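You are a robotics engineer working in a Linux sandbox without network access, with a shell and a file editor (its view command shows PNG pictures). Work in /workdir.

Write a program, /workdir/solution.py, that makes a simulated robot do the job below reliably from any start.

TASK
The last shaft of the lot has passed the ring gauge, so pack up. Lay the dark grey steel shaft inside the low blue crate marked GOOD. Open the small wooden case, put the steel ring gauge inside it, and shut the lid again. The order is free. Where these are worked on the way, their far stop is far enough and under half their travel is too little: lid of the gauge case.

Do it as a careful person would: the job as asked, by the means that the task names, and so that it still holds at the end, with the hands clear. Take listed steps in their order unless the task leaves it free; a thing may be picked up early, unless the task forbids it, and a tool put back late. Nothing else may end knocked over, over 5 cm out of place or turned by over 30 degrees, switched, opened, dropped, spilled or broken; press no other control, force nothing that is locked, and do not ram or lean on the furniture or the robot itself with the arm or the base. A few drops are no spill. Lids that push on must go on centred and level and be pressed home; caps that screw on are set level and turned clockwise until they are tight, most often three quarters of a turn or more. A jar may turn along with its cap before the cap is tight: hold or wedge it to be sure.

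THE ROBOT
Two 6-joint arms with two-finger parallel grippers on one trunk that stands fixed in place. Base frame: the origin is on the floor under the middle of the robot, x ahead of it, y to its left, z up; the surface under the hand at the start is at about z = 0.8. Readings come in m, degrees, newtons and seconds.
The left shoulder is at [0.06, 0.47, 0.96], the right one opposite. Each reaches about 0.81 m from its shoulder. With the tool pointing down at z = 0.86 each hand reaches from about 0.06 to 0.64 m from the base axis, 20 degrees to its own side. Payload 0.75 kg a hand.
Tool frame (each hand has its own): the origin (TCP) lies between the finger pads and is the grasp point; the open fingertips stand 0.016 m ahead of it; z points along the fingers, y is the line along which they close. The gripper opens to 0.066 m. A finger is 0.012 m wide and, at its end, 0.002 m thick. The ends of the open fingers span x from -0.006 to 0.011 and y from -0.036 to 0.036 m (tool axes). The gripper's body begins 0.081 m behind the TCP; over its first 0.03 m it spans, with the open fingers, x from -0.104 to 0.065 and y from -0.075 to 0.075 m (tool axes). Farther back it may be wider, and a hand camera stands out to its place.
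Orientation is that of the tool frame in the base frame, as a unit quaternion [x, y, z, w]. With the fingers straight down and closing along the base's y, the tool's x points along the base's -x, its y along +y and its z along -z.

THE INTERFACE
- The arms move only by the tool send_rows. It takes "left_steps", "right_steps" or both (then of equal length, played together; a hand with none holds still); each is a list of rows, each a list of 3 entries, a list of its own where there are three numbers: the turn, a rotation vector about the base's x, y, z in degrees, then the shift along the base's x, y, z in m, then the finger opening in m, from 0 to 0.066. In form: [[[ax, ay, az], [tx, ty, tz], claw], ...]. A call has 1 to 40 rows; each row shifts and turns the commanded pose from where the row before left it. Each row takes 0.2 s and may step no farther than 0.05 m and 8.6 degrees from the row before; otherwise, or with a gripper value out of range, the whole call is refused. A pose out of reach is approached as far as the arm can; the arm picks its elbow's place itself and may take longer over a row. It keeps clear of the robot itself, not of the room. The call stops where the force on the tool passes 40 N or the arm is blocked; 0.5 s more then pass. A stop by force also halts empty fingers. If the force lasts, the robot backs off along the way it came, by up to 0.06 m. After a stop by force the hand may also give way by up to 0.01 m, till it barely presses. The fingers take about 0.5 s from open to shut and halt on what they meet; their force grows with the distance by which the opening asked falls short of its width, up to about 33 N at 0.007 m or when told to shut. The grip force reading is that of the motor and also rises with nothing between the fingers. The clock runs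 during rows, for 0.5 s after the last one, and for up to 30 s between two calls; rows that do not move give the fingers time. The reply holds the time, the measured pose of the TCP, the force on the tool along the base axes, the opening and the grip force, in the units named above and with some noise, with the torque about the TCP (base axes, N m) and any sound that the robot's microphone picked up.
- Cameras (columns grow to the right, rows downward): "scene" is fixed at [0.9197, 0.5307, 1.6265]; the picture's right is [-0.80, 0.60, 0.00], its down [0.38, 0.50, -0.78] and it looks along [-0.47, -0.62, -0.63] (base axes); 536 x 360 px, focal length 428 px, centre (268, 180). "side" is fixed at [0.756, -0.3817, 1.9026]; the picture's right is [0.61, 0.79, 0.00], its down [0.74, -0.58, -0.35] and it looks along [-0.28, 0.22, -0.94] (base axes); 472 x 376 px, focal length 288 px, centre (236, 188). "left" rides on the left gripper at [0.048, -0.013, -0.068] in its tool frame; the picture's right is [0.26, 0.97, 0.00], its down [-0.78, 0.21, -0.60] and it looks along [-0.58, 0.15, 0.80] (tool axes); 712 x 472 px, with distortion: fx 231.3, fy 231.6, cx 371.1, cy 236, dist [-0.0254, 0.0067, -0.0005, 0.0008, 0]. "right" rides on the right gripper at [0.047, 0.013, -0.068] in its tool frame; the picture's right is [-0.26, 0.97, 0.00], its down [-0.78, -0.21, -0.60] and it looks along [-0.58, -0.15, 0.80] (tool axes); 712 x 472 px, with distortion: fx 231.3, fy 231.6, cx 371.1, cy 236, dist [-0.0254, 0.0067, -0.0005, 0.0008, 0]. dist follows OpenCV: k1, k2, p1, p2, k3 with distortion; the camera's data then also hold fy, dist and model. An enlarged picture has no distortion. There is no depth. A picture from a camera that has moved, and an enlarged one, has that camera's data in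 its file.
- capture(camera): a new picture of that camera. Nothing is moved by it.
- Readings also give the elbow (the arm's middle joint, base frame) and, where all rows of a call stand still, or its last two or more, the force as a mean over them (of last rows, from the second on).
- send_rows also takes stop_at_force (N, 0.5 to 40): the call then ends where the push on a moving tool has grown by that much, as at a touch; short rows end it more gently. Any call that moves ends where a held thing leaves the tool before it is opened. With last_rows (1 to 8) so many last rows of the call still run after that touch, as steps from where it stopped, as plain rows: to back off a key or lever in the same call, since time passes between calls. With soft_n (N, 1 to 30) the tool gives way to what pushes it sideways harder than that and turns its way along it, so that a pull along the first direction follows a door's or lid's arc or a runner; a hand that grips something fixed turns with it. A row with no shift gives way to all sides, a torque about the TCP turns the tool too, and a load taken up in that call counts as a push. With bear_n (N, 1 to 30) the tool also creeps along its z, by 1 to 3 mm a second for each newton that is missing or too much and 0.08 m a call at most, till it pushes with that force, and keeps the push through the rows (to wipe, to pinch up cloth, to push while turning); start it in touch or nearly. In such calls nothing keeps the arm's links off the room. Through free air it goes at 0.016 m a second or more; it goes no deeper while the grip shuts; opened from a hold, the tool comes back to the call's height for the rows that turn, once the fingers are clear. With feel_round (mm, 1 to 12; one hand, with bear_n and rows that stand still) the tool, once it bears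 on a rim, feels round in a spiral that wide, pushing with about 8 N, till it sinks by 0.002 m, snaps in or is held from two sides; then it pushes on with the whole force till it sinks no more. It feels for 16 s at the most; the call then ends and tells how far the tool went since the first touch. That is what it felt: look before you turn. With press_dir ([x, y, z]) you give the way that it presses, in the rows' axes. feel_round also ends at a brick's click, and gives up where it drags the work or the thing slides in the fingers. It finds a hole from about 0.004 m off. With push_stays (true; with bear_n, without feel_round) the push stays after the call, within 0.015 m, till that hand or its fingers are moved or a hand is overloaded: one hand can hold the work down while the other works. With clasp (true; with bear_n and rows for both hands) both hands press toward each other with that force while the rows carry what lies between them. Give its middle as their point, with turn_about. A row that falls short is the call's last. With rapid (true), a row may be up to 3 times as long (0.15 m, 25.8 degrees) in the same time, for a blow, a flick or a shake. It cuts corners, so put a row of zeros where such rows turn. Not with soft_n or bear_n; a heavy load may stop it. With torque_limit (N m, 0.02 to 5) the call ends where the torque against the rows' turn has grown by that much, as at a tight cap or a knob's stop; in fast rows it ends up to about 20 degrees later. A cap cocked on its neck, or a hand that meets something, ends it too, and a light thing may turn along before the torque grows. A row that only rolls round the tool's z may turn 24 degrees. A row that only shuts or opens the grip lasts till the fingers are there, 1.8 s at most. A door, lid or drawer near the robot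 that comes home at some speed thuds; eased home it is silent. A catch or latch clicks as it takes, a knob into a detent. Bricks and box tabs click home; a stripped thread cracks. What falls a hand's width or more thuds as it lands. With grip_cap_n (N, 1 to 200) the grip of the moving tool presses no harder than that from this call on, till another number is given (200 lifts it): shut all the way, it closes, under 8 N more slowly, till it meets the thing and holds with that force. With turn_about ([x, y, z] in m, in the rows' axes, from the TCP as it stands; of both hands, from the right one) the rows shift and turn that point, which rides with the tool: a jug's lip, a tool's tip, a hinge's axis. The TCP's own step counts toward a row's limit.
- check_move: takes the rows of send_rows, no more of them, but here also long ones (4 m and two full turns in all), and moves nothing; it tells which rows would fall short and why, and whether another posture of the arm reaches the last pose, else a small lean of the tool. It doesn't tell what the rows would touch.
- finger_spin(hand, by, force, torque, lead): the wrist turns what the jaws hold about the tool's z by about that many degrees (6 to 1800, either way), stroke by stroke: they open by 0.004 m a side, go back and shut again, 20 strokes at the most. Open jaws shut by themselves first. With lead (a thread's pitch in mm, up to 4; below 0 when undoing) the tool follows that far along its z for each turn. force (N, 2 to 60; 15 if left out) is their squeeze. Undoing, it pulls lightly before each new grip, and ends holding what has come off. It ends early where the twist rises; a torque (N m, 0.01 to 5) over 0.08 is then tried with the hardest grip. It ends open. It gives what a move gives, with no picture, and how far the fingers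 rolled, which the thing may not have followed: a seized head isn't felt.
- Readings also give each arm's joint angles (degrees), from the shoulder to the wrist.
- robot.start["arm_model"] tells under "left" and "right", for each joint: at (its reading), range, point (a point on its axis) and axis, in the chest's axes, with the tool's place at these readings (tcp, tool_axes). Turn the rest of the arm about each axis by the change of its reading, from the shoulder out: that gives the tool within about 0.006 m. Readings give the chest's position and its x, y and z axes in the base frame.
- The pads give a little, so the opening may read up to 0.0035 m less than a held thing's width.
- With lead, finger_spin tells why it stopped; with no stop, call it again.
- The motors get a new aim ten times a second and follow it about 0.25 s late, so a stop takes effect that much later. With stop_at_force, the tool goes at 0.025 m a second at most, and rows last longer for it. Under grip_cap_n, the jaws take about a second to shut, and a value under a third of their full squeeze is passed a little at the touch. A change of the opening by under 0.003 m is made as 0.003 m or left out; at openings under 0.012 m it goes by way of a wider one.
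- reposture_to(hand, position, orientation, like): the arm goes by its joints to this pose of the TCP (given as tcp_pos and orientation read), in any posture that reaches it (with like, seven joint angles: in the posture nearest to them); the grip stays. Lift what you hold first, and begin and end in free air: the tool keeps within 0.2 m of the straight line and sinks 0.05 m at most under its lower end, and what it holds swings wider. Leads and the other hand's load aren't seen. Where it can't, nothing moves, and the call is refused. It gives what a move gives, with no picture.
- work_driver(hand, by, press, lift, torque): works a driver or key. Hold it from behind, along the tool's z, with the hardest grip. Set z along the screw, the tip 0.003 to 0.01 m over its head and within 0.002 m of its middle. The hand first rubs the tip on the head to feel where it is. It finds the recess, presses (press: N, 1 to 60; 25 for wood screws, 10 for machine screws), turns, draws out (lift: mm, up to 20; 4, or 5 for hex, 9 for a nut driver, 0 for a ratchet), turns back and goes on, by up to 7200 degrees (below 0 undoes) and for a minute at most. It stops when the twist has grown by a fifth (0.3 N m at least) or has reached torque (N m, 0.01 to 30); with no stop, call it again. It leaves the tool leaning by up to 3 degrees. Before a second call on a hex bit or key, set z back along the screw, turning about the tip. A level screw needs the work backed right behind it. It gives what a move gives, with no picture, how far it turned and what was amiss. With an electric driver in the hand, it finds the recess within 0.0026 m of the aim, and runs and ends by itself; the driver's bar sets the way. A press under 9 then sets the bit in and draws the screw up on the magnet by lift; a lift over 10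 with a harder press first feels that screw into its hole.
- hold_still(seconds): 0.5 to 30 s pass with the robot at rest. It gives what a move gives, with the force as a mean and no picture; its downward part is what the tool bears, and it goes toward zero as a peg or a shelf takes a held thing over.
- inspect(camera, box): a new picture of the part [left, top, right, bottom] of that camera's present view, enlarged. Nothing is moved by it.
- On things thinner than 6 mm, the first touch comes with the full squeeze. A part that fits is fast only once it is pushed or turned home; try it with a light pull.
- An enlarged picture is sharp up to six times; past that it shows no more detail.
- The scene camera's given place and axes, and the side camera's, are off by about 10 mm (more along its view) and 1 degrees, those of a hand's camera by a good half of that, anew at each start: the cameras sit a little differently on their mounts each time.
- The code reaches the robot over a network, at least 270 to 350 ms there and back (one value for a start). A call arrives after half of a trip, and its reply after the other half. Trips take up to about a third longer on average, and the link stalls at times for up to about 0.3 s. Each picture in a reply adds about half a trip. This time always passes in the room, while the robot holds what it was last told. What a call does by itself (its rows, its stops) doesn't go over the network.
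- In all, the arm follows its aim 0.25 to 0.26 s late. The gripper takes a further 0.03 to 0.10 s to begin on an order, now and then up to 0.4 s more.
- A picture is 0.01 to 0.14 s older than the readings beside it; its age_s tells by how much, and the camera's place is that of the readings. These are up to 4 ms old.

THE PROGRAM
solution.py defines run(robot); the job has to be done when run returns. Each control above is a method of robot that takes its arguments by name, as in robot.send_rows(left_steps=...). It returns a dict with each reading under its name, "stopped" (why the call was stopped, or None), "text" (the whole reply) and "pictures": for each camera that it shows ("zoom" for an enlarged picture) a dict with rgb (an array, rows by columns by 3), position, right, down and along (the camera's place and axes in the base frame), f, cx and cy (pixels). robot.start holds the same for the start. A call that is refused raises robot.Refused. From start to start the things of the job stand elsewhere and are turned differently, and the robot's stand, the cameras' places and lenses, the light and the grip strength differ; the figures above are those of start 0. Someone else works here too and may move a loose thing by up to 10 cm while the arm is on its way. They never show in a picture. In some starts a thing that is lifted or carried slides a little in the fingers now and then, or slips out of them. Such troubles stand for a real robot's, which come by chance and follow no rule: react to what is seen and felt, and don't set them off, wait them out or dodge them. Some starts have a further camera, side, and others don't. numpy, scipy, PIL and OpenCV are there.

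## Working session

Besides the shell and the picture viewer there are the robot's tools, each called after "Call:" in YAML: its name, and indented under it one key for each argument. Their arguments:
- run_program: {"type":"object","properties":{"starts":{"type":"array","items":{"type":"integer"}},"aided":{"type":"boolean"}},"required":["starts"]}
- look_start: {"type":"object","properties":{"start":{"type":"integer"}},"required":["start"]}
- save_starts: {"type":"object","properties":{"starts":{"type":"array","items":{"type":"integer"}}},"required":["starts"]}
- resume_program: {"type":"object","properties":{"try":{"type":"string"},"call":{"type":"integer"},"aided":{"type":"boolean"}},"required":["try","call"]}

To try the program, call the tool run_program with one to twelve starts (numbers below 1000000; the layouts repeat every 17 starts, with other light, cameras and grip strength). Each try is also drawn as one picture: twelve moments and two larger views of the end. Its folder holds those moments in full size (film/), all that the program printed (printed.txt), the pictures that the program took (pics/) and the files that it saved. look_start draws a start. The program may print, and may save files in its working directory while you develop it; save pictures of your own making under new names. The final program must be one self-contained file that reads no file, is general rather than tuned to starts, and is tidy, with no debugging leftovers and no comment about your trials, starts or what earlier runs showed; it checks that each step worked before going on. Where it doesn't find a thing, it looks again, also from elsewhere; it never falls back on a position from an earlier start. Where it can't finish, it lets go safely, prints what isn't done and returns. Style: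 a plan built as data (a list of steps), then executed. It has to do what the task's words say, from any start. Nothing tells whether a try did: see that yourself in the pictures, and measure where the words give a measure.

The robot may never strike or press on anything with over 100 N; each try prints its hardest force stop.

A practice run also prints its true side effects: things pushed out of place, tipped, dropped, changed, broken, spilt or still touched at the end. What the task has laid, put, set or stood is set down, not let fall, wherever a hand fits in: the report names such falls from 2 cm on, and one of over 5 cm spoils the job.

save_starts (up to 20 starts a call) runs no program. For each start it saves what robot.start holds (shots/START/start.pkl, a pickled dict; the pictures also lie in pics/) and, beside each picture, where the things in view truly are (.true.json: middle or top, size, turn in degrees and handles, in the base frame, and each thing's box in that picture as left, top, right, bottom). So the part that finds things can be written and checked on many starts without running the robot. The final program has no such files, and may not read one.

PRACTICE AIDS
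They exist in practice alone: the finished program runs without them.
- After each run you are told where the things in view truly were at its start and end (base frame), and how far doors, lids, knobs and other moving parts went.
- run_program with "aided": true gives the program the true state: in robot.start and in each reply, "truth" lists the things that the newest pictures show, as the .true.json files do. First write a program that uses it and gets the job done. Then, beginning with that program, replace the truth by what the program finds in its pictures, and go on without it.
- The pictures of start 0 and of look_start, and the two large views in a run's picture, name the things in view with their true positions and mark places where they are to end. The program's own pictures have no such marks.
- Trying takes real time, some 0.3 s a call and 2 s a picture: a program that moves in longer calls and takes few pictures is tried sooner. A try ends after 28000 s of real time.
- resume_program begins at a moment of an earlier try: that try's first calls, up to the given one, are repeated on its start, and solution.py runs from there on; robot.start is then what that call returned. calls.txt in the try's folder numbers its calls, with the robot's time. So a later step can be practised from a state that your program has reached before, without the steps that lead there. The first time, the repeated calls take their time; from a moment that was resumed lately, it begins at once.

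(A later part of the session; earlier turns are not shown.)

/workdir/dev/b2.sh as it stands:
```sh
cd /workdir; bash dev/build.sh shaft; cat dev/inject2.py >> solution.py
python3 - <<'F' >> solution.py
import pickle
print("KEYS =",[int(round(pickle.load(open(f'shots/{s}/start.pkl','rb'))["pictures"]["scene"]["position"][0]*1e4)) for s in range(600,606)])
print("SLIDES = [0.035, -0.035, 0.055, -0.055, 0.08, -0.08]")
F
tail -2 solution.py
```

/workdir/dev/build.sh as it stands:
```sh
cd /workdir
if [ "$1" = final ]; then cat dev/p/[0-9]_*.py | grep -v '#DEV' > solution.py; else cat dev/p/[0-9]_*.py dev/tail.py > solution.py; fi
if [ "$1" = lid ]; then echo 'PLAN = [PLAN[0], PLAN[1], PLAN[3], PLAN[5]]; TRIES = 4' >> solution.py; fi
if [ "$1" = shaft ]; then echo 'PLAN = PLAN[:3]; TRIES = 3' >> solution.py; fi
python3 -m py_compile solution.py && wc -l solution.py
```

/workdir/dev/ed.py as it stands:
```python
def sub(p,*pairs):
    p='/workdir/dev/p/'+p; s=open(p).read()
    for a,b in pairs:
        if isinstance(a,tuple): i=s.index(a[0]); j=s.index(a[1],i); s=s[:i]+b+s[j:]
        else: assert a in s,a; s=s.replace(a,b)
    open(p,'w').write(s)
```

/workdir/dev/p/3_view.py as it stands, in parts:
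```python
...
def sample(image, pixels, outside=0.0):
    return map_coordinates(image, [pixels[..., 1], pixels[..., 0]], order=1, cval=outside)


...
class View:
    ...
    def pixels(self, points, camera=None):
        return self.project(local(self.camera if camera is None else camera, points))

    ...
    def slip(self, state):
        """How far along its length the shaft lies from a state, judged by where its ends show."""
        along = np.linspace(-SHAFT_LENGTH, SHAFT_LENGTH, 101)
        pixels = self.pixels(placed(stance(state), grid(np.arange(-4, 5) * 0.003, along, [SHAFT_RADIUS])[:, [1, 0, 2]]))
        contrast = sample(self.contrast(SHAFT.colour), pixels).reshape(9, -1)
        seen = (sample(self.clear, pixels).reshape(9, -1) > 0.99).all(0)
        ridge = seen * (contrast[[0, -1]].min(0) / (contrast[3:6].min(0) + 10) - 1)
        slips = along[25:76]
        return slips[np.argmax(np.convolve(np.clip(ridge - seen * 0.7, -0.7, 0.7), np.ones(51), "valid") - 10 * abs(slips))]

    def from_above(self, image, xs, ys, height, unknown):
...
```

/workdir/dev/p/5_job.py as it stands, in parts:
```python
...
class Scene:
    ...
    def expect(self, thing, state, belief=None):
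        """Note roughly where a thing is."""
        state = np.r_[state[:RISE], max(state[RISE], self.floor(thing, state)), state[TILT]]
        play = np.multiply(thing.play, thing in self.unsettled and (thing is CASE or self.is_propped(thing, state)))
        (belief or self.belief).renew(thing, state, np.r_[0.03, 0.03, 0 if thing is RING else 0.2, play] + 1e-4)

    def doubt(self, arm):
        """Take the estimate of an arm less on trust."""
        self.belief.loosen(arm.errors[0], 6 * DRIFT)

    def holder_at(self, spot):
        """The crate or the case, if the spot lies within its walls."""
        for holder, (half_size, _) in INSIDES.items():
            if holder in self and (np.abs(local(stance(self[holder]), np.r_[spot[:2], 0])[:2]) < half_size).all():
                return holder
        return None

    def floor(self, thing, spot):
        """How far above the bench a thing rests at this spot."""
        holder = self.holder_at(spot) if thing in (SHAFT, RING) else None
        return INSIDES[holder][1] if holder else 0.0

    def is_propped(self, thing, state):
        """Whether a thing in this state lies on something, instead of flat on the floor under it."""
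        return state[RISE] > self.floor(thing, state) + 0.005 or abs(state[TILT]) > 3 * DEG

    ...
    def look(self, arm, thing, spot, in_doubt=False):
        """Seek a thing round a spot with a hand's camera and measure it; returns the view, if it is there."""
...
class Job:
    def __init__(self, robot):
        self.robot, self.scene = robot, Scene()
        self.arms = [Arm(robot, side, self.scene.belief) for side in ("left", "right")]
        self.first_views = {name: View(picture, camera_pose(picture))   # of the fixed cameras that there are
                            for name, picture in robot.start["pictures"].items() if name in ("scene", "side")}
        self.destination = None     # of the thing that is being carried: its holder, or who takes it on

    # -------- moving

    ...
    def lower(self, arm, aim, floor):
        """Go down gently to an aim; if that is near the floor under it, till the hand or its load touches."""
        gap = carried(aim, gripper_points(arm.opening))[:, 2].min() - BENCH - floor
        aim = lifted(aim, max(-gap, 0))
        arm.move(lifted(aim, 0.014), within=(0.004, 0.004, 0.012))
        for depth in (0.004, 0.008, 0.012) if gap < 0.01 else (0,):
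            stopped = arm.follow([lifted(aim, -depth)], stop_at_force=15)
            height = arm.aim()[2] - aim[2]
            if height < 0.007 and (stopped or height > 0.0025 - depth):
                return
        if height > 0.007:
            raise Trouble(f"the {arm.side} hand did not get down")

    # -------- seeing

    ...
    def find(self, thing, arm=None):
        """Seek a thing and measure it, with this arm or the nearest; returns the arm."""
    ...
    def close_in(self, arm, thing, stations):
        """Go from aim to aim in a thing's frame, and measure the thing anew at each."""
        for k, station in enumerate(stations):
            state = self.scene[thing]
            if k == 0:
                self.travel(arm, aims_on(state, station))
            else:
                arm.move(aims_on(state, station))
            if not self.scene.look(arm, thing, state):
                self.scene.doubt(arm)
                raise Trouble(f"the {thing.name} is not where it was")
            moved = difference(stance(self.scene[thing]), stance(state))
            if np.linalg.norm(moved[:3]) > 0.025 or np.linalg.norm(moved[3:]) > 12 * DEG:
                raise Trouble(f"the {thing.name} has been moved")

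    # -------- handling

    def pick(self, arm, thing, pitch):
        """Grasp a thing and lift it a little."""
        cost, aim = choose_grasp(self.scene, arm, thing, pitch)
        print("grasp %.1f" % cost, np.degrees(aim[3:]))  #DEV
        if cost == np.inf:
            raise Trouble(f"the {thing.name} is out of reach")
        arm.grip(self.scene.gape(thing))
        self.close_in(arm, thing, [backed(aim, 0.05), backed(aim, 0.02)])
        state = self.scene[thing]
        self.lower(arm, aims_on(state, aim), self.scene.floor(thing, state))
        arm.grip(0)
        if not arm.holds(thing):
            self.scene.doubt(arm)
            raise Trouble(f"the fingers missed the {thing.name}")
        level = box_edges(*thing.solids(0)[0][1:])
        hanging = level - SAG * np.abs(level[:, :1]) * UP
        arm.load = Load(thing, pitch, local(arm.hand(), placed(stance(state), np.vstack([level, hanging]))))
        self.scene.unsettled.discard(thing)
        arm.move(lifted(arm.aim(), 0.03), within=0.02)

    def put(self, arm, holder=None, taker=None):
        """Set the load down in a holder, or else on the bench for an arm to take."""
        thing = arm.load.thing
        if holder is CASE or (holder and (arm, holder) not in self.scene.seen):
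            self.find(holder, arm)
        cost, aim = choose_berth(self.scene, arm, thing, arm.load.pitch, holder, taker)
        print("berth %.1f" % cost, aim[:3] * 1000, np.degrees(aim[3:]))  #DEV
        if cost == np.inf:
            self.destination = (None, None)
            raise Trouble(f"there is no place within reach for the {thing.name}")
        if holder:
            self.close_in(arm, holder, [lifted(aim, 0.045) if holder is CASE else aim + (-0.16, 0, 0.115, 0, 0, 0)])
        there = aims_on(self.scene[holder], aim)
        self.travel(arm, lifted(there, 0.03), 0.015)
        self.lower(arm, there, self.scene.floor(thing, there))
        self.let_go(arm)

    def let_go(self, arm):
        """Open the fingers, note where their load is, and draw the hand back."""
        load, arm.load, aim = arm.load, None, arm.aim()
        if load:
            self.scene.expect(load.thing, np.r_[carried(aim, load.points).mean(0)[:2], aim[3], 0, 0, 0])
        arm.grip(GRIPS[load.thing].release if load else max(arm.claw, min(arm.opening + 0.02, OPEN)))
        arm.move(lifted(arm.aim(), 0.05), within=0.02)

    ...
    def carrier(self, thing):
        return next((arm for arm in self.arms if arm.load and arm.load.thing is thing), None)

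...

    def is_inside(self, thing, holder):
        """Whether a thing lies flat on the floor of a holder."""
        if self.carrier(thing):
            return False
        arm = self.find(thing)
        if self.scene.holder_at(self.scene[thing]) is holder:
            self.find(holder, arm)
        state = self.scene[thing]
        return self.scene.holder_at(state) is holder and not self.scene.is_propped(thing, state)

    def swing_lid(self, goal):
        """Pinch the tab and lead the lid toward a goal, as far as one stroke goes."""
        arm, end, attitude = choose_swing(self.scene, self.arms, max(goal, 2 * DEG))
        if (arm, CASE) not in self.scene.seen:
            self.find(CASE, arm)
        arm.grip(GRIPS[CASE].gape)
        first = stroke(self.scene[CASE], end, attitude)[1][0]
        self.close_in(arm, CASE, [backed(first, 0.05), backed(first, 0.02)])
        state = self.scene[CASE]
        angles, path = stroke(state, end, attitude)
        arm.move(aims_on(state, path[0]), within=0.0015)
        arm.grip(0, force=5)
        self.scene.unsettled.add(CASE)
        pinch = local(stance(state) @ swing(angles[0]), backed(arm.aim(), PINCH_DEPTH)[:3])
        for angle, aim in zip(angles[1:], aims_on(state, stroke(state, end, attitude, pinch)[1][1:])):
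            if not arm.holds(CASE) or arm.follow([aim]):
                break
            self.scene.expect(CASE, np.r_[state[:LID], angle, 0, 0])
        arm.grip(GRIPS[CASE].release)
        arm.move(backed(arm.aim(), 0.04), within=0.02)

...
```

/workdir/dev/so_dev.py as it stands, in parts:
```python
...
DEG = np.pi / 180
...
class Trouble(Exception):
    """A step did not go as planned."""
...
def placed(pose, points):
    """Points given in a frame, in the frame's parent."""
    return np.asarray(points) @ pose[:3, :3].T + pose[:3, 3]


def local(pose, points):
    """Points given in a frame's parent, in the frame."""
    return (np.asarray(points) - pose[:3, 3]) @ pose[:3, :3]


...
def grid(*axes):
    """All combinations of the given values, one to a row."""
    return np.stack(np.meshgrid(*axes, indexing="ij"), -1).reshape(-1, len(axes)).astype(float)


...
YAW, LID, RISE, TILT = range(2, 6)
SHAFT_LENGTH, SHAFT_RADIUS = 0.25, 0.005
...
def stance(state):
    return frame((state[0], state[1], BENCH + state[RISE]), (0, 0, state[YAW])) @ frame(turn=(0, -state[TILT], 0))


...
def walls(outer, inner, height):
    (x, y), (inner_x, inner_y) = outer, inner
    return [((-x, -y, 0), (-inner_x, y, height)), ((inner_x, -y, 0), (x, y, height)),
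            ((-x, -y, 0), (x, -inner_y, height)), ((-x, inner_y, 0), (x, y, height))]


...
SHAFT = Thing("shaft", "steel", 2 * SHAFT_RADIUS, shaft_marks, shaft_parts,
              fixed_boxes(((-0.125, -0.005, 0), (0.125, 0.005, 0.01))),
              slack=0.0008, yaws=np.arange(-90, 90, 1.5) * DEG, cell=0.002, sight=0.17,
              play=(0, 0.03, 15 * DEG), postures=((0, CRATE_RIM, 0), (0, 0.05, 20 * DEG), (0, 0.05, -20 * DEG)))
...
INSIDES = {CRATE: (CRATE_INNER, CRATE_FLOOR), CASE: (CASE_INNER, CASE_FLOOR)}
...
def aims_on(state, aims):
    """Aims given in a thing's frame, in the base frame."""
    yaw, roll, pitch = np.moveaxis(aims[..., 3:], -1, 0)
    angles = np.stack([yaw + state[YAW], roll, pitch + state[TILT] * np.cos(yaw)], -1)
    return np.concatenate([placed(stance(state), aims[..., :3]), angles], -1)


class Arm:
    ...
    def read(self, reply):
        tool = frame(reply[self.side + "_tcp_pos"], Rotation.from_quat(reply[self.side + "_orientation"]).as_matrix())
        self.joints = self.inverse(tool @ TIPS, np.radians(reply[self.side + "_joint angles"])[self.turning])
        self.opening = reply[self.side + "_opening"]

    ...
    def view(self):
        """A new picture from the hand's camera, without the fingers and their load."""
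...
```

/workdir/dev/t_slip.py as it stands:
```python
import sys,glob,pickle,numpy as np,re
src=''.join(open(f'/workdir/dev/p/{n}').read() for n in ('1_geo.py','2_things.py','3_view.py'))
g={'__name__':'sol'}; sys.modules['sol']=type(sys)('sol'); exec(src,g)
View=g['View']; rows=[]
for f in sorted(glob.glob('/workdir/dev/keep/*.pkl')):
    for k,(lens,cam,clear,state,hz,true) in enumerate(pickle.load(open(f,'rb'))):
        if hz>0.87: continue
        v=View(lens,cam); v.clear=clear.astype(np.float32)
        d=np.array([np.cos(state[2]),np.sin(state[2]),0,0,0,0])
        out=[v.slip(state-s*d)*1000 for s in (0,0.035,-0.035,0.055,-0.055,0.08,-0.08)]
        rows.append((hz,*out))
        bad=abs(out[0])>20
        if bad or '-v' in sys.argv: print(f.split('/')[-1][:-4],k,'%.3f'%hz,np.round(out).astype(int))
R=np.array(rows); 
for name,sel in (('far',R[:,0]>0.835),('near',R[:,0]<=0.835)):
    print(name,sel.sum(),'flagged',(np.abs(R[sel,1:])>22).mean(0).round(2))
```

```bash
cd /workdir; cat > /tmp/e.py <<'F'
exec(open('/workdir/dev/ed.py').read())
sub('3_view.py',('''        pixels = self.pixels(placed(stance(state), grid(np.arange(-4, 5) * 0.003, along, [SHAFT_RADIUS])[:, [1, 0, 2]]))
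        contrast = sample(self.contrast(SHAFT.colour), pixels).reshape(9, -1)
        seen = (sample(self.clear, pixels).reshape(9, -1) > 0.99).all(0)
        ridge = seen * (contrast[[0, -1]].min(0) / (contrast[3:6].min(0) + 10) - 1)
        slips = along[25:76]
        return slips[np.argmax(np.convolve(np.clip(ridge - seen * 0.7, -0.7, 0.7), np.ones(51), "valid") - 10 * abs(slips))]
''','''        pixels = self.pixels(placed(stance(state), grid(along, np.arange(-4, 5) * 0.003, [SHAFT_RADIUS])))
        contrast = sample(self.contrast(SHAFT.colour), pixels).reshape(-1, 9)
        seen = (sample(self.clear, pixels).reshape(-1, 9) > 0.99).all(1)
        ridge = contrast[:, [0, -1]].min(1) / (contrast[:, 3:6].min(1) + 10)
        votes, slips = seen * np.clip(ridge - 1.7, -0.7, 0.7), along[25:76]
        return slips[np.argmax(np.convolve(votes, np.ones(len(slips)), "valid") - 10 * np.abs(slips))]
'''))
sub('5_job.py',
('''    def holder_at(self, spot):
        """The crate or the case, if the spot lies within its walls."""
        for holder, (half_size, _) in INSIDES.items():
            if holder in self and (np.abs(local(stance(self[holder]), np.r_[spot[:2], 0])[:2]) < half_size).all():
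                return holder
        return None
''','''    def holder_at(self, spot, margin=0.0):
        """The crate or the case, if the spot lies within its walls."""
        for holder, (half_size, _) in INSIDES.items():
            away = np.abs(local(stance(self[holder]), np.r_[spot[:2], 0])[:2])
            if holder in self and (away - margin < half_size).all():
                return holder
        return None

    def overhang(self, thing, holder):
        """Which end of a thing reaches out over a holder's wall: 1 for the front, -1 for the back, else 0."""
        ends = placed(stance(self[thing]), np.multiply(thing.solids(0)[0][1:], (1, 0, 0)))
        back, front = (self.holder_at(end, 0.015) is not holder for end in ends)
        return front - back
'''),
('''        self.destination = None     # of the thing that is being carried: its holder, or who takes it on
''','''        self.destination = None     # of the thing that is being carried: its holder, or who takes it on
        self.ends_rechecked = False
'''),
('''            if not self.scene.look(arm, thing, state):
                self.scene.doubt(arm)
''','''            view = self.scene.look(arm, thing, state)
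            if not view:
                self.scene.doubt(arm)
'''),
('''                raise Trouble(f"the {thing.name} has been moved")
''','''                raise Trouble(f"the {thing.name} has been moved")
            if thing is SHAFT and not self.ends_rechecked and abs(view.slip(self.scene[thing])) > 0.025:
                self.ends_rechecked = True      # a view of all of it then has the last word
                raise Trouble("the shaft's ends are not where they were")
'''),
('''        self.lower(arm, there, self.scene.floor(thing, there))
        self.let_go(arm)
''','''        self.destination = (None, None)     # a load that does not go in is set on the bench, to be taken anew
        self.lower(arm, there, self.scene.floor(thing, there))
        self.let_go(arm)
'''),
(('''    def is_inside(self, thing, holder):''','''    def swing_lid('''),
'''    def is_inside(self, thing, holder):
        """Whether all of a thing lies flat on the floor of a holder."""
        if self.carrier(thing):
            return False
        arm = self.find(thing)
        if self.scene.holder_at(self.scene[thing]) is not holder:
            return False
        self.find(holder, arm)
        state, overhang = self.scene[thing], self.scene.overhang(thing, holder)
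        if self.scene.holder_at(state) is not holder or self.scene.is_propped(thing, state):
            return False
        if overhang:    # then it only looks flat, and leans on the rim
            self.scene.unsettled.add(thing)
            self.scene.expect(thing, np.r_[state[:RISE], 0.05, overhang * 20 * DEG])
            self.find(thing, arm)
        return not overhang

'''))
F
cat dev/ed.py; python3 /tmp/e.py; grep -n "def swing_lid" -B22 dev/p/5_job.py | head -40; python3 dev/t_slip.py; cat runs/0[23]*/out.txt | grep -E "^(lay|put|open|shut|look|set|draw).*:" | sed 's/[0-9.]\+/N/g' | sort | uniq -c | sort -rn | head -30
```

```text
def sub(p,*pairs):
    p='/workdir/dev/p/'+p; s=open(p).read()
    for a,b in pairs:
        if isinstance(a,tuple): i=s.index(a[0]); j=s.index(a[1],i); s=s[:i]+b+s[j:]
        else: assert a in s,a; s=s.replace(a,b)
    open(p,'w').write(s)
493-                if np.linalg.norm(self.scene[STAND][:2] - self.scene[thing][:2]) < 0.22:
494-                    self.scene.look(arm, STAND, self.scene[STAND])
495-            self.pick(arm, thing, pitch)
496-        self.put(arm, *self.destination)
497-
498-    def is_inside(self, thing, holder):
499-        """Whether all of a thing lies flat on the floor of a holder."""
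500-        if self.carrier(thing):
501-            return False
502-        arm = self.find(thing)
503-        if self.scene.holder_at(self.scene[thing]) is not holder:
504-            return False
505-        self.find(holder, arm)
506-        state, overhang = self.scene[thing], self.scene.overhang(thing, holder)
507-        if self.scene.holder_at(state) is not holder or self.scene.is_propped(thing, state):
508-            return False
509-        if overhang:    # then it only looks flat, and leans on the rim
510-            self.scene.unsettled.add(thing)
511-            self.scene.expect(thing, np.r_[state[:RISE], 0.05, overhang * 20 * DEG])
512-            self.find(thing, arm)
513-        return not overhang
514-
515:    def swing_lid(self, goal):
037_start356 1 0.849 [ 40  75   5  95 -15 120 -40]
037_start356 2 0.820 [ 35  70   0  90 -15 115 -40]
far 55 flagged [0.02 1.   0.96 1.   0.98 1.   1.  ]
near 56 flagged [0.02 0.93 0.75 1.   0.98 1.   1.  ]
     23 lay the shaft in the crate: the shaft slipped out of the fingers
     21 put the ring gauge in the case: the ring gauge slipped out of the fingers
     16 lay the shaft in the crate: the shaft has been moved
     12 put the ring gauge in the case: the fingers missed the ring gauge
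     10 put the ring gauge in the case: the ring gauge has been moved
      9 put the ring gauge in the case: the ring gauge is out of reach
      9 open the case: the case has been moved
      7 lay the shaft in the crate: the shaft is out of reach
      6 put the ring gauge in the case: the ring gauge is not where it was
      5 lay the shaft in the crate: the shaft is not where it was
      3 put the ring gauge in the case: the case is not where it was
      3 lay the shaft in the crate: the right hand did not get down
      3 lay the shaft in the crate: the crate is not where it was
      3 lay the shaft in the crate: the crate has been moved
      2 shut the case: the left arm was stopped: stopped in row N (left hand): the force on the tool passed its limit at N N (the readings are from after the stop); the commanded pose is now the measured one
      2 put the ring gauge in the case: the left arm was stopped: stopped in row N (left hand): the force on the tool passed its limit at N N (the readings are from after the stop); the commanded pose is now the measured one
      2 put the ring gauge in the case: the case has been moved
      2 open the case: the left hand did not get there (out of reach)
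      2 lay the shaft in the crate: the right hand did not get there (stopped in row N (right hand): the force on the tool passed its limit at N N (the readings are from after the stop); the commanded pose is now the measured one)
      1 put the ring gauge in the case: the ring gauge was not found
      1 put the ring gauge in the case: the left hand did not get there (the held thing left the tool)
      1 put the ring gauge in the case: the left hand did not get there (stopped in row N (left hand): the force on the tool passed its limit at N N (the readings are from after the stop); the commanded pose is now the measured one)
      1 put the ring gauge in the case: the left hand did not get down
```

```bash
cd /workdir; grep -lE "did not get (down|there)" runs/0[23]*/out.txt | while read f; do echo "== $f inj=$(grep -c INJECT $f)"; grep -v '^  ' $f | grep -B2 -E "did not get (down|there)" | cut -c1-120 | head -6; done
cat > /tmp/e.py <<'F'
exec(open('/workdir/dev/ed.py').read())
sub('5_job.py',
('''        self.destination = (None, None)     # a load that does not go in is set on the bench, to be taken anew
        self.lower(arm, there, self.scene.floor(thing, there))
''','''        if not self.lower(arm, there, self.scene.floor(thing, there)):
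            self.destination = (None, None)     # it may be held askew: set it on the bench, to take it anew
            raise Trouble(f"the {thing.name} did not go down to its place")
'''),
('''        self.lower(arm, aims_on(state, aim), self.scene.floor(thing, state))
''','''        if not self.lower(arm, aims_on(state, aim), self.scene.floor(thing, state)):
            raise Trouble(f"the fingers did not get down to the {thing.name}")
'''),
('''        """Go down gently to an aim; if that is near the floor under it, till the hand or its load touches."""
''','''        """Go down gently to an aim; if that is near the floor under it, till the hand or its load touches.

        Tells whether the hand got there."""
'''),
('''                return
        if height > 0.007:
            raise Trouble(f"the {arm.side} hand did not get down")
''','''                break
        return height < 0.007
'''))
F
python3 /tmp/e.py; sed -i 's/TRIES = 3/TRIES = 6/' dev/build.sh; cat dev/inject2.py; bash dev/b2.sh
```

```text
== runs/021_start205/out.txt inj=7
M#26_1 l ring  stay 1.00 at [444.4 196.5] yaw -56.2 off [-1.6  3.5] dz -1.0
M#27_1 l ring  stay 0.98 at [444.6 196.3] yaw -56.2 off [-1.4  3.3] dz -0.9
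put the ring gauge in the case: the left hand did not get down
== runs/028_start206/out.txt inj=6
M#19_1 r shaft stay 1.00 at [ 723.1 -326.3] yaw -39.4 z 820.3 tilt -0.4 off [-2.9  3.7] 0.6 truez 819 dz 0.3
M#20_1 r shaft stay 1.00 at [ 722.9 -326.3] yaw -39.4 z 820.3 tilt -0.3 off [-3.1  3.7] 0.6 truez 819 dz 0.1
lay the shaft in the crate: the right hand did not get there (stopped in row 3 (right hand): the force on the tool passe
--
M#50_3 r shaft free 0.97 at [ 731.8 -352.6] yaw -15.2 z 822.5 tilt 2.6 off [5.8 7.4] 1.8 truez 819 dz -0.5
berth 6.1 [-26.7 -19.5  15.3] [ 40. -25.  35.]
== runs/029_start209/out.txt inj=4
INJECT drop ring after 14 rows
INJECT dropped at [0.3601, -0.133, 0.9821]
put the ring gauge in the case: the left hand did not get there (the held thing left the tool)
put the ring gauge in the case: the left hand did not get there (stopped in row 4 (left hand): the force on the tool pas
== runs/036_start356/out.txt inj=0
M#41_1 l case free 0.44 at [479.8 203.3] yaw 39.7 lid -0.0 off [ 17.8 -17.7] -179.3 truelid -0.0 dz -28.6
M#41_2 l case free 0.32 at [447.1 217.8] yaw -49.9 lid 0.0 off [-14.9  -3.2] 91.1 truelid -0.0 dz -34.8
open the case: the left hand did not get there (out of reach)
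--
M#49_1 l case free 0.46 at [480.2 203.4] yaw 39.7 lid -0.0 off [ 18.2 -17.6] -179.3 truelid -0.0 dz -28.6
M#49_2 l case free 0.33 at [447.3 217.9] yaw -50.0 lid 0.0 off [-14.7  -3.1] 91.0 truelid -0.0 dz -34.9
== runs/038_start603/out.txt inj=1
berth 2.8 [-37.8   0.7  14.5] [-50.  25.  10.]
M#9_1 r crate stay 0.94 at [ 728.7 -374.9] yaw -1.2 off [-1.3 -4.9] -1.2 dz 1.7 so 0.77
lay the shaft in the crate: the right hand did not get down
--
berth 2.8 [-37.8   0.7  14.5] [-50.  25.  10.]
M#11_1 r crate stay 0.93 at [ 729.4 -374.8] yaw -1.2 off [-0.6 -4.8] -1.2 dz 0.5 so 0.75

import zlib
_close = Job.close_in; _todo = [1]
def close_in(s, arm, thing, stations):
    if thing is SHAFT and _todo:
        _todo.pop(); b = s.scene.belief; yaw = aims_on(b[thing], stations[0])[3]
        key = int(round(s.robot.start["pictures"]["scene"]["position"][0] * 1e4))
        d = SLIDES[next(k for k, v in enumerate(KEYS) if v == key)]
        b.mean[b.slots[thing]] += [d * np.cos(yaw), d * np.sin(yaw), 0, 0, 0, 0]; print("INJECT slide", d)
    return _close(s, arm, thing, stations)
Job.close_in = close_in
1544 solution.py
KEYS = [10217, 10500, 11349, 8029, 10331, 9065]
SLIDES = [0.035, -0.035, 0.055, -0.055, 0.08, -0.08]
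```

Call:
run_program:
  starts: [600,601,602,603,604,605]
  aided: true

```text
start 600: the program ran to its end; ended at 125 s after 42 calls; force stops 0; side effects: none; picture: runs/039_start600/film.png
truly, at the start (base frame, m): dark steel shaft middle [0.329, -0.269, 0.805], turned 32.0 degrees; crate for good shafts top [0.73, -0.32, 0.814], turned -90.0 degrees; lid of the gauge case middle [0.434, 0.074, 0.824], turned to -0.0 degrees (shut 0.0, open 105.0); 10 mm GO ring gauge middle [0.353, -0.147, 0.805], turned -68.0 degrees; gauge case top [0.435, 0.073, 0.806], turned -136.0 degrees; wooden gauge case middle [0.435, 0.073, 0.81], turned -136.0 degrees; dial needle middle [0.564, 0.02, 0.931], turned to -0.1 degrees (shut 0.0, open 576.0); dial arm middle [0.588, 0.016, 0.925], turned to -0.0 degrees (shut 0.0, open 100.0); dial plunger middle [0.575, 0.02, 0.874], slid to -0.0 (shut 0.0, open 0.008)
truly, at the end (base frame, m): dark steel shaft middle [0.693, -0.314, 0.819], turned -50.0 degrees; crate for good shafts top [0.73, -0.32, 0.814], turned -90.0 degrees; lid of the gauge case middle [0.434, 0.074, 0.824], turned to -0.0 degrees (shut 0.0, open 105.0); 10 mm GO ring gauge middle [0.353, -0.147, 0.805], turned -68.0 degrees; gauge case top [0.435, 0.073, 0.806], turned -136.0 degrees; crate for good shafts middle [0.73, -0.32, 0.837], turned -90.0 degrees; reject crate middle [0.62, -0.64, 0.837], turned -90.0 degrees; steel shaft middle [0.885, -0.32, 0.819], turned -90.0 degrees; steel shaft middle [0.647, 0.475, 0.805], turned 180.0 degrees; steel shaft middle [0.651, 0.444, 0.805], turned -180.0 degrees; steel shaft middle [0.895, -0.32, 0.819], turned -90.0 degrees; steel shaft middle [0.648, 0.496, 0.805], turned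 -180.0 degrees; dial arm middle [0.588, 0.016, 0.925], turned to -0.0 degrees (shut 0.0, open 100.0); steel shaft middle [0.647, 0.506, 0.805], turned -180.0 degrees; steel shaft middle [0.659, 0.454, 0.805], turned -180.0 degrees; steel shaft middle [0.905, -0.32, 0.819], turned -90.0 degrees
truly, parts that move: lid of the gauge case turns from 0 (shut) to 105 (open) degrees: -0 at the start, -0 to -0 on the way, -0 at the end; dial needle turns from 0 (shut) to 576 (open) degrees: -0.1 at the start, -0.1 to -0.1 on the way, -0.1 at the end; dial arm turns from 0 (shut) to 100 (open) degrees: -0 at the start, -0 to -0 on the way, -0 at the end; dial plunger slides from 0 (shut) to 8 (open) mm: -0 at the start, -0 to -0 on the way, -0 at the end
lay the shaft in the crate: the shaft's ends are not where they were

start 601: the program ran to its end; ended at 136 s after 41 calls; force stops 0; side effects: none; picture: runs/039_start601/film.png
truly, at the start (base frame, m): dark steel shaft middle [0.266, -0.088, 0.805], turned 72.0 degrees; crate for good shafts top [0.73, -0.37, 0.814], turned -90.0 degrees; lid of the gauge case middle [0.345, 0.173, 0.824], turned to -0.0 degrees (shut 0.0, open 105.0); 10 mm GO ring gauge middle [0.415, -0.075, 0.805], turned -18.0 degrees; gauge case top [0.344, 0.173, 0.806], turned 55.0 degrees; wooden gauge case middle [0.344, 0.173, 0.81], turned 55.0 degrees; dial arm middle [0.588, -0.034, 0.925], turned to -0.0 degrees (shut 0.0, open 100.0); dial plunger middle [0.575, -0.03, 0.874], slid to -0.0 (shut 0.0, open 0.008)
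truly, at the end (base frame, m): dark steel shaft middle [0.697, -0.365, 0.819], turned -50.0 degrees; crate for good shafts top [0.73, -0.37, 0.814], turned -90.0 degrees; lid of the gauge case middle [0.345, 0.173, 0.824], turned to -0.0 degrees (shut 0.0, open 105.0); 10 mm GO ring gauge middle [0.415, -0.075, 0.805], turned -18.0 degrees; gauge case top [0.344, 0.173, 0.806], turned 55.0 degrees; crate for good shafts middle [0.73, -0.37, 0.837], turned -90.0 degrees; wooden gauge case middle [0.344, 0.173, 0.81], turned 55.0 degrees; reject crate middle [0.62, -0.69, 0.837], turned -90.0 degrees; steel shaft middle [0.647, 0.425, 0.805], turned 180.0 degrees; steel shaft middle [0.647, 0.456, 0.805], turned -180.0 degrees; steel shaft middle [0.648, 0.446, 0.805], turned -180.0 degrees; steel shaft middle [0.651, 0.394, 0.805], turned -180.0 degrees; dial arm middle [0.588, -0.034, 0.925], turned to -0.0 degrees (shut 0.0, open 100.0); yellow-marked steel shaft middle [0.657, 0.465, 0.805], turned 180.0 degrees; steel shaft middle [0.659, 0.404, 0.805], turned -180.0 degrees; red-marked steel shaft middle [0.662, 0.415, 0.805], turned -180.0 degrees
truly, parts that move: lid of the gauge case turns from 0 (shut) to 105 (open) degrees: -0 at the start, -0 to -0 on the way, -0 at the end; dial arm turns from 0 (shut) to 100 (open) degrees: -0 at the start, -0 to -0 on the way, -0 at the end; dial plunger slides from 0 (shut) to 8 (open) mm: -0 at the start, -0 to -0 on the way, -0 at the end; right bench drawer slides from 0 (shut) to 340 (open) mm: 0 at the start, 0 to 0 on the way, 0 at the end; dial needle turns from 0 (shut) to 576 (open) degrees: -0.1 at the start, -0.1 to -0.1 on the way, -0.1 at the end
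lay the shaft in the crate: the shaft's ends are not where they were

start 602: the program ran to its end; ended at 128 s after 41 calls; force stops 0; side effects: none; picture: runs/039_start602/film.png
truly, at the start (base frame, m): dark steel shaft middle [0.371, -0.177, 0.805], turned 11.0 degrees; crate for good shafts top [0.73, -0.32, 0.814], turned -90.0 degrees; lid of the gauge case middle [0.284, 0.086, 0.824], turned to -0.0 degrees (shut 0.0, open 105.0); 10 mm GO ring gauge middle [0.416, -0.022, 0.805], turned -73.0 degrees; gauge case top [0.284, 0.087, 0.806], turned -16.0 degrees; wooden gauge case middle [0.284, 0.087, 0.81], turned -16.0 degrees; dial arm middle [0.588, 0.016, 0.925], turned to -0.0 degrees (shut 0.0, open 100.0); dial plunger middle [0.575, 0.02, 0.874], slid to -0.0 (shut 0.0, open 0.008)
truly, at the end (base frame, m): dark steel shaft middle [0.692, -0.317, 0.819], turned -50.0 degrees; crate for good shafts top [0.73, -0.32, 0.814], turned -90.0 degrees; lid of the gauge case middle [0.284, 0.086, 0.824], turned to -0.0 degrees (shut 0.0, open 105.0); 10 mm GO ring gauge middle [0.416, -0.022, 0.805], turned -73.0 degrees; gauge case top [0.284, 0.087, 0.806], turned -16.0 degrees; crate for good shafts middle [0.73, -0.32, 0.837], turned -90.0 degrees; reject crate middle [0.62, -0.64, 0.837], turned -90.0 degrees; steel shaft middle [0.647, 0.475, 0.805], turned 180.0 degrees; steel shaft middle [0.651, 0.444, 0.805], turned -180.0 degrees; steel shaft middle [0.648, 0.496, 0.805], turned -180.0 degrees; steel shaft middle [0.647, 0.506, 0.805], turned -180.0 degrees; steel shaft middle [0.659, 0.454, 0.805], turned -180.0 degrees; red-marked steel shaft middle [0.662, 0.465, 0.805], turned -180.0 degrees; steel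 shaft middle [0.662, 0.486, 0.805], turned -180.0 degrees; wooden gauge case middle [0.284, 0.087, 0.81], turned -16.0 degrees; yellow-marked steel shaft middle [0.657, 0.515, 0.805], turned 180.0 degrees
truly, parts that move: lid of the gauge case turns from 0 (shut) to 105 (open) degrees: -0 at the start, -0 to -0 on the way, -0 at the end; dial arm turns from 0 (shut) to 100 (open) degrees: -0 at the start, -0 to -0 on the way, -0 at the end; dial plunger slides from 0 (shut) to 8 (open) mm: -0 at the start, -0 to -0 on the way, -0 at the end; dial needle turns from 0 (shut) to 576 (open) degrees: -0.1 at the start, -0.1 to -0.1 on the way, -0.1 at the end; digital scale tare button slides from 0 (shut) to 2 (open) mm: -0 at the start, -0 to -0 on the way, -0 at the end
lay the shaft in the crate: the shaft's ends are not where they were

start 603: the program ran to its end; ended at 126 s after 41 calls; force stops 0; side effects: none; picture: runs/039_start603/film.png
truly, at the start (base frame, m): dark steel shaft middle [0.285, -0.216, 0.805], turned 77.0 degrees; crate for good shafts top [0.73, -0.37, 0.814], turned -90.0 degrees; lid of the gauge case middle [0.361, 0.132, 0.824], turned to -0.0 degrees (shut 0.0, open 105.0); 10 mm GO ring gauge middle [0.407, -0.09, 0.805], turned -106.0 degrees; gauge case top [0.361, 0.133, 0.806], turned -16.0 degrees; wooden gauge case middle [0.361, 0.133, 0.81], turned -16.0 degrees; dial needle middle [0.564, -0.03, 0.931], turned to -0.1 degrees (shut 0.0, open 576.0); dial arm middle [0.588, -0.034, 0.925], turned to -0.0 degrees (shut 0.0, open 100.0); dial plunger middle [0.575, -0.03, 0.874], slid to -0.0 (shut 0.0, open 0.008); crate for good shafts middle [0.73, -0.37, 0.837], turned -90.0 degrees
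truly, at the end (base frame, m): dark steel shaft middle [0.69, -0.369, 0.819], turned -50.0 degrees; crate for good shafts top [0.73, -0.37, 0.814], turned -90.0 degrees; lid of the gauge case middle [0.361, 0.132, 0.824], turned to -0.0 degrees (shut 0.0, open 105.0); 10 mm GO ring gauge middle [0.407, -0.09, 0.805], turned -106.0 degrees; gauge case top [0.361, 0.133, 0.806], turned -16.0 degrees; crate for good shafts middle [0.73, -0.37, 0.837], turned -90.0 degrees; reject crate middle [0.62, -0.69, 0.837], turned -90.0 degrees; wooden gauge case middle [0.361, 0.133, 0.81], turned -16.0 degrees; dial arm middle [0.588, -0.034, 0.925], turned to -0.0 degrees (shut 0.0, open 100.0); steel shaft middle [0.885, -0.37, 0.819], turned -90.0 degrees; steel shaft middle [0.647, 0.425, 0.805], turned 180.0 degrees; steel shaft middle [0.647, 0.456, 0.805], turned 180.0 degrees; steel shaft middle [0.648, 0.445, 0.805], turned 180.0 degrees; steel shaft middle [0.651, 0.394, 0.805], turned 180.0 degrees; steel shaft middle [0.895, -0.37, 0.819], turned -90.0 degrees; yellow-marked steel shaft middle [0.657, 0.465, 0.805], turned 180.0 degrees
truly, parts that move: lid of the gauge case turns from 0 (shut) to 105 (open) degrees: -0 at the start, -0 to -0 on the way, -0 at the end; dial needle turns from 0 (shut) to 576 (open) degrees: -0.1 at the start, -0.1 to -0.1 on the way, -0.1 at the end; dial arm turns from 0 (shut) to 100 (open) degrees: -0 at the start, -0 to -0 on the way, -0 at the end; dial plunger slides from 0 (shut) to 8 (open) mm: -0 at the start, -0 to -0 on the way, -0 at the end; right bench drawer slides from 0 (shut) to 340 (open) mm: 0 at the start, 0 to 0 on the way, 0 at the end; left bench drawer slides from 0 (shut) to 340 (open) mm: 0 at the start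, 0 to 0 on the way, 0 at the end
lay the shaft in the crate: the shaft's ends are not where they were

start 604: the program ran to its end; ended at 131 s after 44 calls; force stops 0; side effects: none; picture: runs/039_start604/film.png
truly, at the start (base frame, m): dark steel shaft middle [0.337, -0.188, 0.805], turned -99.0 degrees; crate for good shafts top [0.73, -0.32, 0.814], turned -90.0 degrees; lid of the gauge case middle [0.373, 0.078, 0.824], turned to -0.0 degrees (shut 0.0, open 105.0); 10 mm GO ring gauge middle [0.412, -0.08, 0.805], turned 108.0 degrees; gauge case top [0.373, 0.077, 0.806], turned 146.0 degrees; wooden gauge case middle [0.373, 0.077, 0.81], turned 146.0 degrees; dial arm middle [0.588, 0.016, 0.925], turned to -0.0 degrees (shut 0.0, open 100.0); dial plunger middle [0.575, 0.02, 0.874], slid to -0.0 (shut 0.0, open 0.008)
truly, at the end (base frame, m): dark steel shaft middle [0.691, -0.32, 0.819], turned -130.0 degrees; crate for good shafts top [0.73, -0.32, 0.814], turned -90.0 degrees; lid of the gauge case middle [0.373, 0.078, 0.824], turned to -0.0 degrees (shut 0.0, open 105.0); 10 mm GO ring gauge middle [0.412, -0.08, 0.805], turned 108.0 degrees; gauge case top [0.373, 0.077, 0.806], turned 146.0 degrees; crate for good shafts middle [0.73, -0.32, 0.837], turned -90.0 degrees; reject crate middle [0.62, -0.64, 0.837], turned -90.0 degrees; steel shaft middle [0.885, -0.32, 0.819], turned -90.0 degrees; dial arm middle [0.588, 0.016, 0.925], turned to -0.0 degrees (shut 0.0, open 100.0); steel shaft middle [0.647, 0.475, 0.805], turned 180.0 degrees; steel shaft middle [0.651, 0.444, 0.805], turned -180.0 degrees; steel shaft middle [0.648, 0.496, 0.805], turned -180.0 degrees; steel shaft middle [0.647, 0.506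, 0.805], turned -180.0 degrees; steel shaft middle [0.895, -0.32, 0.819], turned -90.0 degrees; steel shaft middle [0.659, 0.454, 0.805], turned -180.0 degrees; red-marked steel shaft middle [0.662, 0.465, 0.805], turned -180.0 degrees
truly, parts that move: lid of the gauge case turns from 0 (shut) to 105 (open) degrees: -0 at the start, -0 to -0 on the way, -0 at the end; dial arm turns from 0 (shut) to 100 (open) degrees: -0 at the start, -0 to -0 on the way, -0 at the end; dial plunger slides from 0 (shut) to 8 (open) mm: -0 at the start, -0 to -0 on the way, -0 at the end; dial needle turns from 0 (shut) to 576 (open) degrees: -0.1 at the start, -0.1 to -0.1 on the way, -0.1 at the end; digital scale tare button slides from 0 (shut) to 2 (open) mm: -0 at the start, -0 to -0 on the way, -0 at the end
lay the shaft in the crate: the shaft's ends are not where they were

start 605: the program ran to its end; ended at 128 s after 43 calls; force stops 0; side effects: none; picture: runs/039_start605/film.png
truly, at the start (base frame, m): dark steel shaft middle [0.365, -0.213, 0.805], turned 122.0 degrees; crate for good shafts top [0.73, -0.32, 0.814], turned -90.0 degrees; lid of the gauge case middle [0.39, 0.254, 0.824], turned to -0.0 degrees (shut 0.0, open 105.0); 10 mm GO ring gauge middle [0.486, -0.091, 0.805], turned -89.0 degrees; gauge case top [0.391, 0.254, 0.806], turned -87.0 degrees; dial needle middle [0.564, 0.02, 0.931], turned to -0.1 degrees (shut 0.0, open 576.0); dial arm middle [0.588, 0.016, 0.925], turned to -0.0 degrees (shut 0.0, open 100.0); dial plunger middle [0.575, 0.02, 0.874], slid to -0.0 (shut 0.0, open 0.008); wooden gauge case middle [0.391, 0.254, 0.81], turned -87.0 degrees
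truly, at the end (base frame, m): dark steel shaft middle [0.695, -0.325, 0.819], turned 50.0 degrees; crate for good shafts top [0.73, -0.32, 0.814], turned -90.0 degrees; lid of the gauge case middle [0.39, 0.254, 0.824], turned to -0.0 degrees (shut 0.0, open 105.0); 10 mm GO ring gauge middle [0.486, -0.091, 0.805], turned -89.0 degrees; gauge case top [0.391, 0.254, 0.806], turned -87.0 degrees; crate for good shafts middle [0.73, -0.32, 0.837], turned -90.0 degrees; wooden gauge case middle [0.391, 0.254, 0.81], turned -87.0 degrees; reject crate middle [0.62, -0.64, 0.837], turned -90.0 degrees; steel shaft middle [0.885, -0.32, 0.819], turned -90.0 degrees; steel shaft middle [0.647, 0.475, 0.805], turned 180.0 degrees; steel shaft middle [0.651, 0.444, 0.805], turned 180.0 degrees; steel shaft middle [0.895, -0.32, 0.819], turned -90.0 degrees; steel shaft middle [0.648, 0.495, 0.805], turned 180.0 degrees; steel shaft middle [0.647, 0.506, 0.805], turned 180.0 degrees; dial arm middle [0.588, 0.016, 0.925], turned to -0.0 degrees (shut 0.0, open 100.0); steel shaft middle [0.659, 0.454, 0.805], turned 180.0 degrees
truly, parts that move: lid of the gauge case turns from 0 (shut) to 105 (open) degrees: -0 at the start, -0 to -0 on the way, -0 at the end; dial needle turns from 0 (shut) to 576 (open) degrees: -0.1 at the start, -0.1 to -0.1 on the way, -0.1 at the end; dial arm turns from 0 (shut) to 100 (open) degrees: -0 at the start, -0 to -0 on the way, -0 at the end; dial plunger slides from 0 (shut) to 8 (open) mm: -0 at the start, -0 to -0 on the way, -0 at the end; digital scale tare button slides from 0 (shut) to 2 (open) mm: -0 at the start, -0 to -0 on the way, -0 at the end
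lay the shaft in the crate: the shaft's ends are not where they were
```

```bash
cd /workdir; bash dev/b2.sh; echo 'View.slip = lambda s, state: 0.0' >> solution.py
```

```text
1544 solution.py
KEYS = [10217, 10500, 11349, 8029, 10331, 9065]
SLIDES = [0.035, -0.035, 0.055, -0.055, 0.08, -0.08]
```

Call:
run_program:
  starts: [603,604]
  aided: true

```text
start 603: the program ran to its end; ended at 171 s after 60 calls; force stops 0; side effects: none; picture: runs/040_start603/film.png
truly, at the start (base frame, m): dark steel shaft middle [0.285, -0.216, 0.805], turned 77.0 degrees; crate for good shafts top [0.73, -0.37, 0.814], turned -90.0 degrees; lid of the gauge case middle [0.361, 0.132, 0.824], turned to -0.0 degrees (shut 0.0, open 105.0); 10 mm GO ring gauge middle [0.407, -0.09, 0.805], turned -106.0 degrees; gauge case top [0.361, 0.133, 0.806], turned -16.0 degrees; wooden gauge case middle [0.361, 0.133, 0.81], turned -16.0 degrees; dial needle middle [0.564, -0.03, 0.931], turned to -0.1 degrees (shut 0.0, open 576.0); dial arm middle [0.588, -0.034, 0.925], turned to -0.0 degrees (shut 0.0, open 100.0); dial plunger middle [0.575, -0.03, 0.874], slid to -0.0 (shut 0.0, open 0.008); crate for good shafts middle [0.73, -0.37, 0.837], turned -90.0 degrees
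truly, at the end (base frame, m): dark steel shaft middle [0.692, -0.369, 0.819], turned -50.0 degrees; crate for good shafts top [0.73, -0.37, 0.814], turned -90.0 degrees; lid of the gauge case middle [0.361, 0.132, 0.824], turned to -0.0 degrees (shut 0.0, open 105.0); 10 mm GO ring gauge middle [0.407, -0.09, 0.805], turned -106.0 degrees; gauge case top [0.361, 0.133, 0.806], turned -16.0 degrees; crate for good shafts middle [0.73, -0.37, 0.837], turned -90.0 degrees; reject crate middle [0.62, -0.69, 0.837], turned -90.0 degrees; wooden gauge case middle [0.361, 0.133, 0.81], turned -16.0 degrees; dial arm middle [0.588, -0.034, 0.925], turned to -0.0 degrees (shut 0.0, open 100.0); steel shaft middle [0.885, -0.37, 0.819], turned -90.0 degrees; steel shaft middle [0.647, 0.425, 0.805], turned 180.0 degrees; steel shaft middle [0.647, 0.456, 0.805], turned 180.0 degrees; steel shaft middle [0.648, 0.445, 0.805], turned 180.0 degrees; steel shaft middle [0.895, -0.37, 0.819], turned -90.0 degrees; steel shaft middle [0.651, 0.394, 0.805], turned 180.0 degrees; yellow-marked steel shaft middle [0.657, 0.465, 0.805], turned 180.0 degrees
truly, parts that move: lid of the gauge case turns from 0 (shut) to 105 (open) degrees: -0 at the start, -0 to -0 on the way, -0 at the end; dial needle turns from 0 (shut) to 576 (open) degrees: -0.1 at the start, -0.1 to -0.1 on the way, -0.1 at the end; dial arm turns from 0 (shut) to 100 (open) degrees: -0 at the start, -0 to -0 on the way, -0 at the end; dial plunger slides from 0 (shut) to 8 (open) mm: -0 at the start, -0 to -0 on the way, -0 at the end; right bench drawer slides from 0 (shut) to 340 (open) mm: 0 at the start, 0 to 0 on the way, 0 at the end; left bench drawer slides from 0 (shut) to 340 (open) mm: 0 at the start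, 0 to 0 on the way, 0 at the end
lay the shaft in the crate: the shaft did not go down to its place

start 604: the program ran to its end; ended at 153 s after 61 calls; force stops 0; side effects: none; picture: runs/040_start604/film.png
truly, at the start (base frame, m): dark steel shaft middle [0.337, -0.188, 0.805], turned -99.0 degrees; crate for good shafts top [0.73, -0.32, 0.814], turned -90.0 degrees; lid of the gauge case middle [0.373, 0.078, 0.824], turned to -0.0 degrees (shut 0.0, open 105.0); 10 mm GO ring gauge middle [0.412, -0.08, 0.805], turned 108.0 degrees; gauge case top [0.373, 0.077, 0.806], turned 146.0 degrees; wooden gauge case middle [0.373, 0.077, 0.81], turned 146.0 degrees; dial arm middle [0.588, 0.016, 0.925], turned to -0.0 degrees (shut 0.0, open 100.0); dial plunger middle [0.575, 0.02, 0.874], slid to -0.0 (shut 0.0, open 0.008)
truly, at the end (base frame, m): dark steel shaft middle [0.708, -0.309, 0.819], turned -141.0 degrees; crate for good shafts top [0.73, -0.32, 0.814], turned -90.0 degrees; lid of the gauge case middle [0.373, 0.078, 0.824], turned to -0.0 degrees (shut 0.0, open 105.0); 10 mm GO ring gauge middle [0.412, -0.08, 0.805], turned 108.0 degrees; gauge case top [0.373, 0.077, 0.806], turned 146.0 degrees; crate for good shafts middle [0.73, -0.32, 0.837], turned -90.0 degrees; reject crate middle [0.62, -0.64, 0.837], turned -90.0 degrees; steel shaft middle [0.885, -0.32, 0.819], turned -90.0 degrees; steel shaft middle [0.647, 0.475, 0.805], turned 180.0 degrees; steel shaft middle [0.651, 0.444, 0.805], turned -180.0 degrees; dial arm middle [0.588, 0.016, 0.925], turned to -0.0 degrees (shut 0.0, open 100.0); steel shaft middle [0.648, 0.496, 0.805], turned -180.0 degrees; steel shaft middle [0.647, 0.506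, 0.805], turned -180.0 degrees; steel shaft middle [0.659, 0.454, 0.805], turned -180.0 degrees; steel shaft middle [0.895, -0.32, 0.819], turned -90.0 degrees; red-marked steel shaft middle [0.662, 0.465, 0.805], turned -180.0 degrees
truly, parts that move: lid of the gauge case turns from 0 (shut) to 105 (open) degrees: -0 at the start, -0 to -0 on the way, -0 at the end; dial arm turns from 0 (shut) to 100 (open) degrees: -0 at the start, -0 to -0 on the way, -0 at the end; dial plunger slides from 0 (shut) to 8 (open) mm: -0 at the start, -0 to -0 on the way, -0 at the end; dial needle turns from 0 (shut) to 576 (open) degrees: -0.1 at the start, -0.1 to -0.1 on the way, -0.1 at the end; digital scale tare button slides from 0 (shut) to 2 (open) mm: -0 at the start, -0 to -0 on the way, -0 at the end
```

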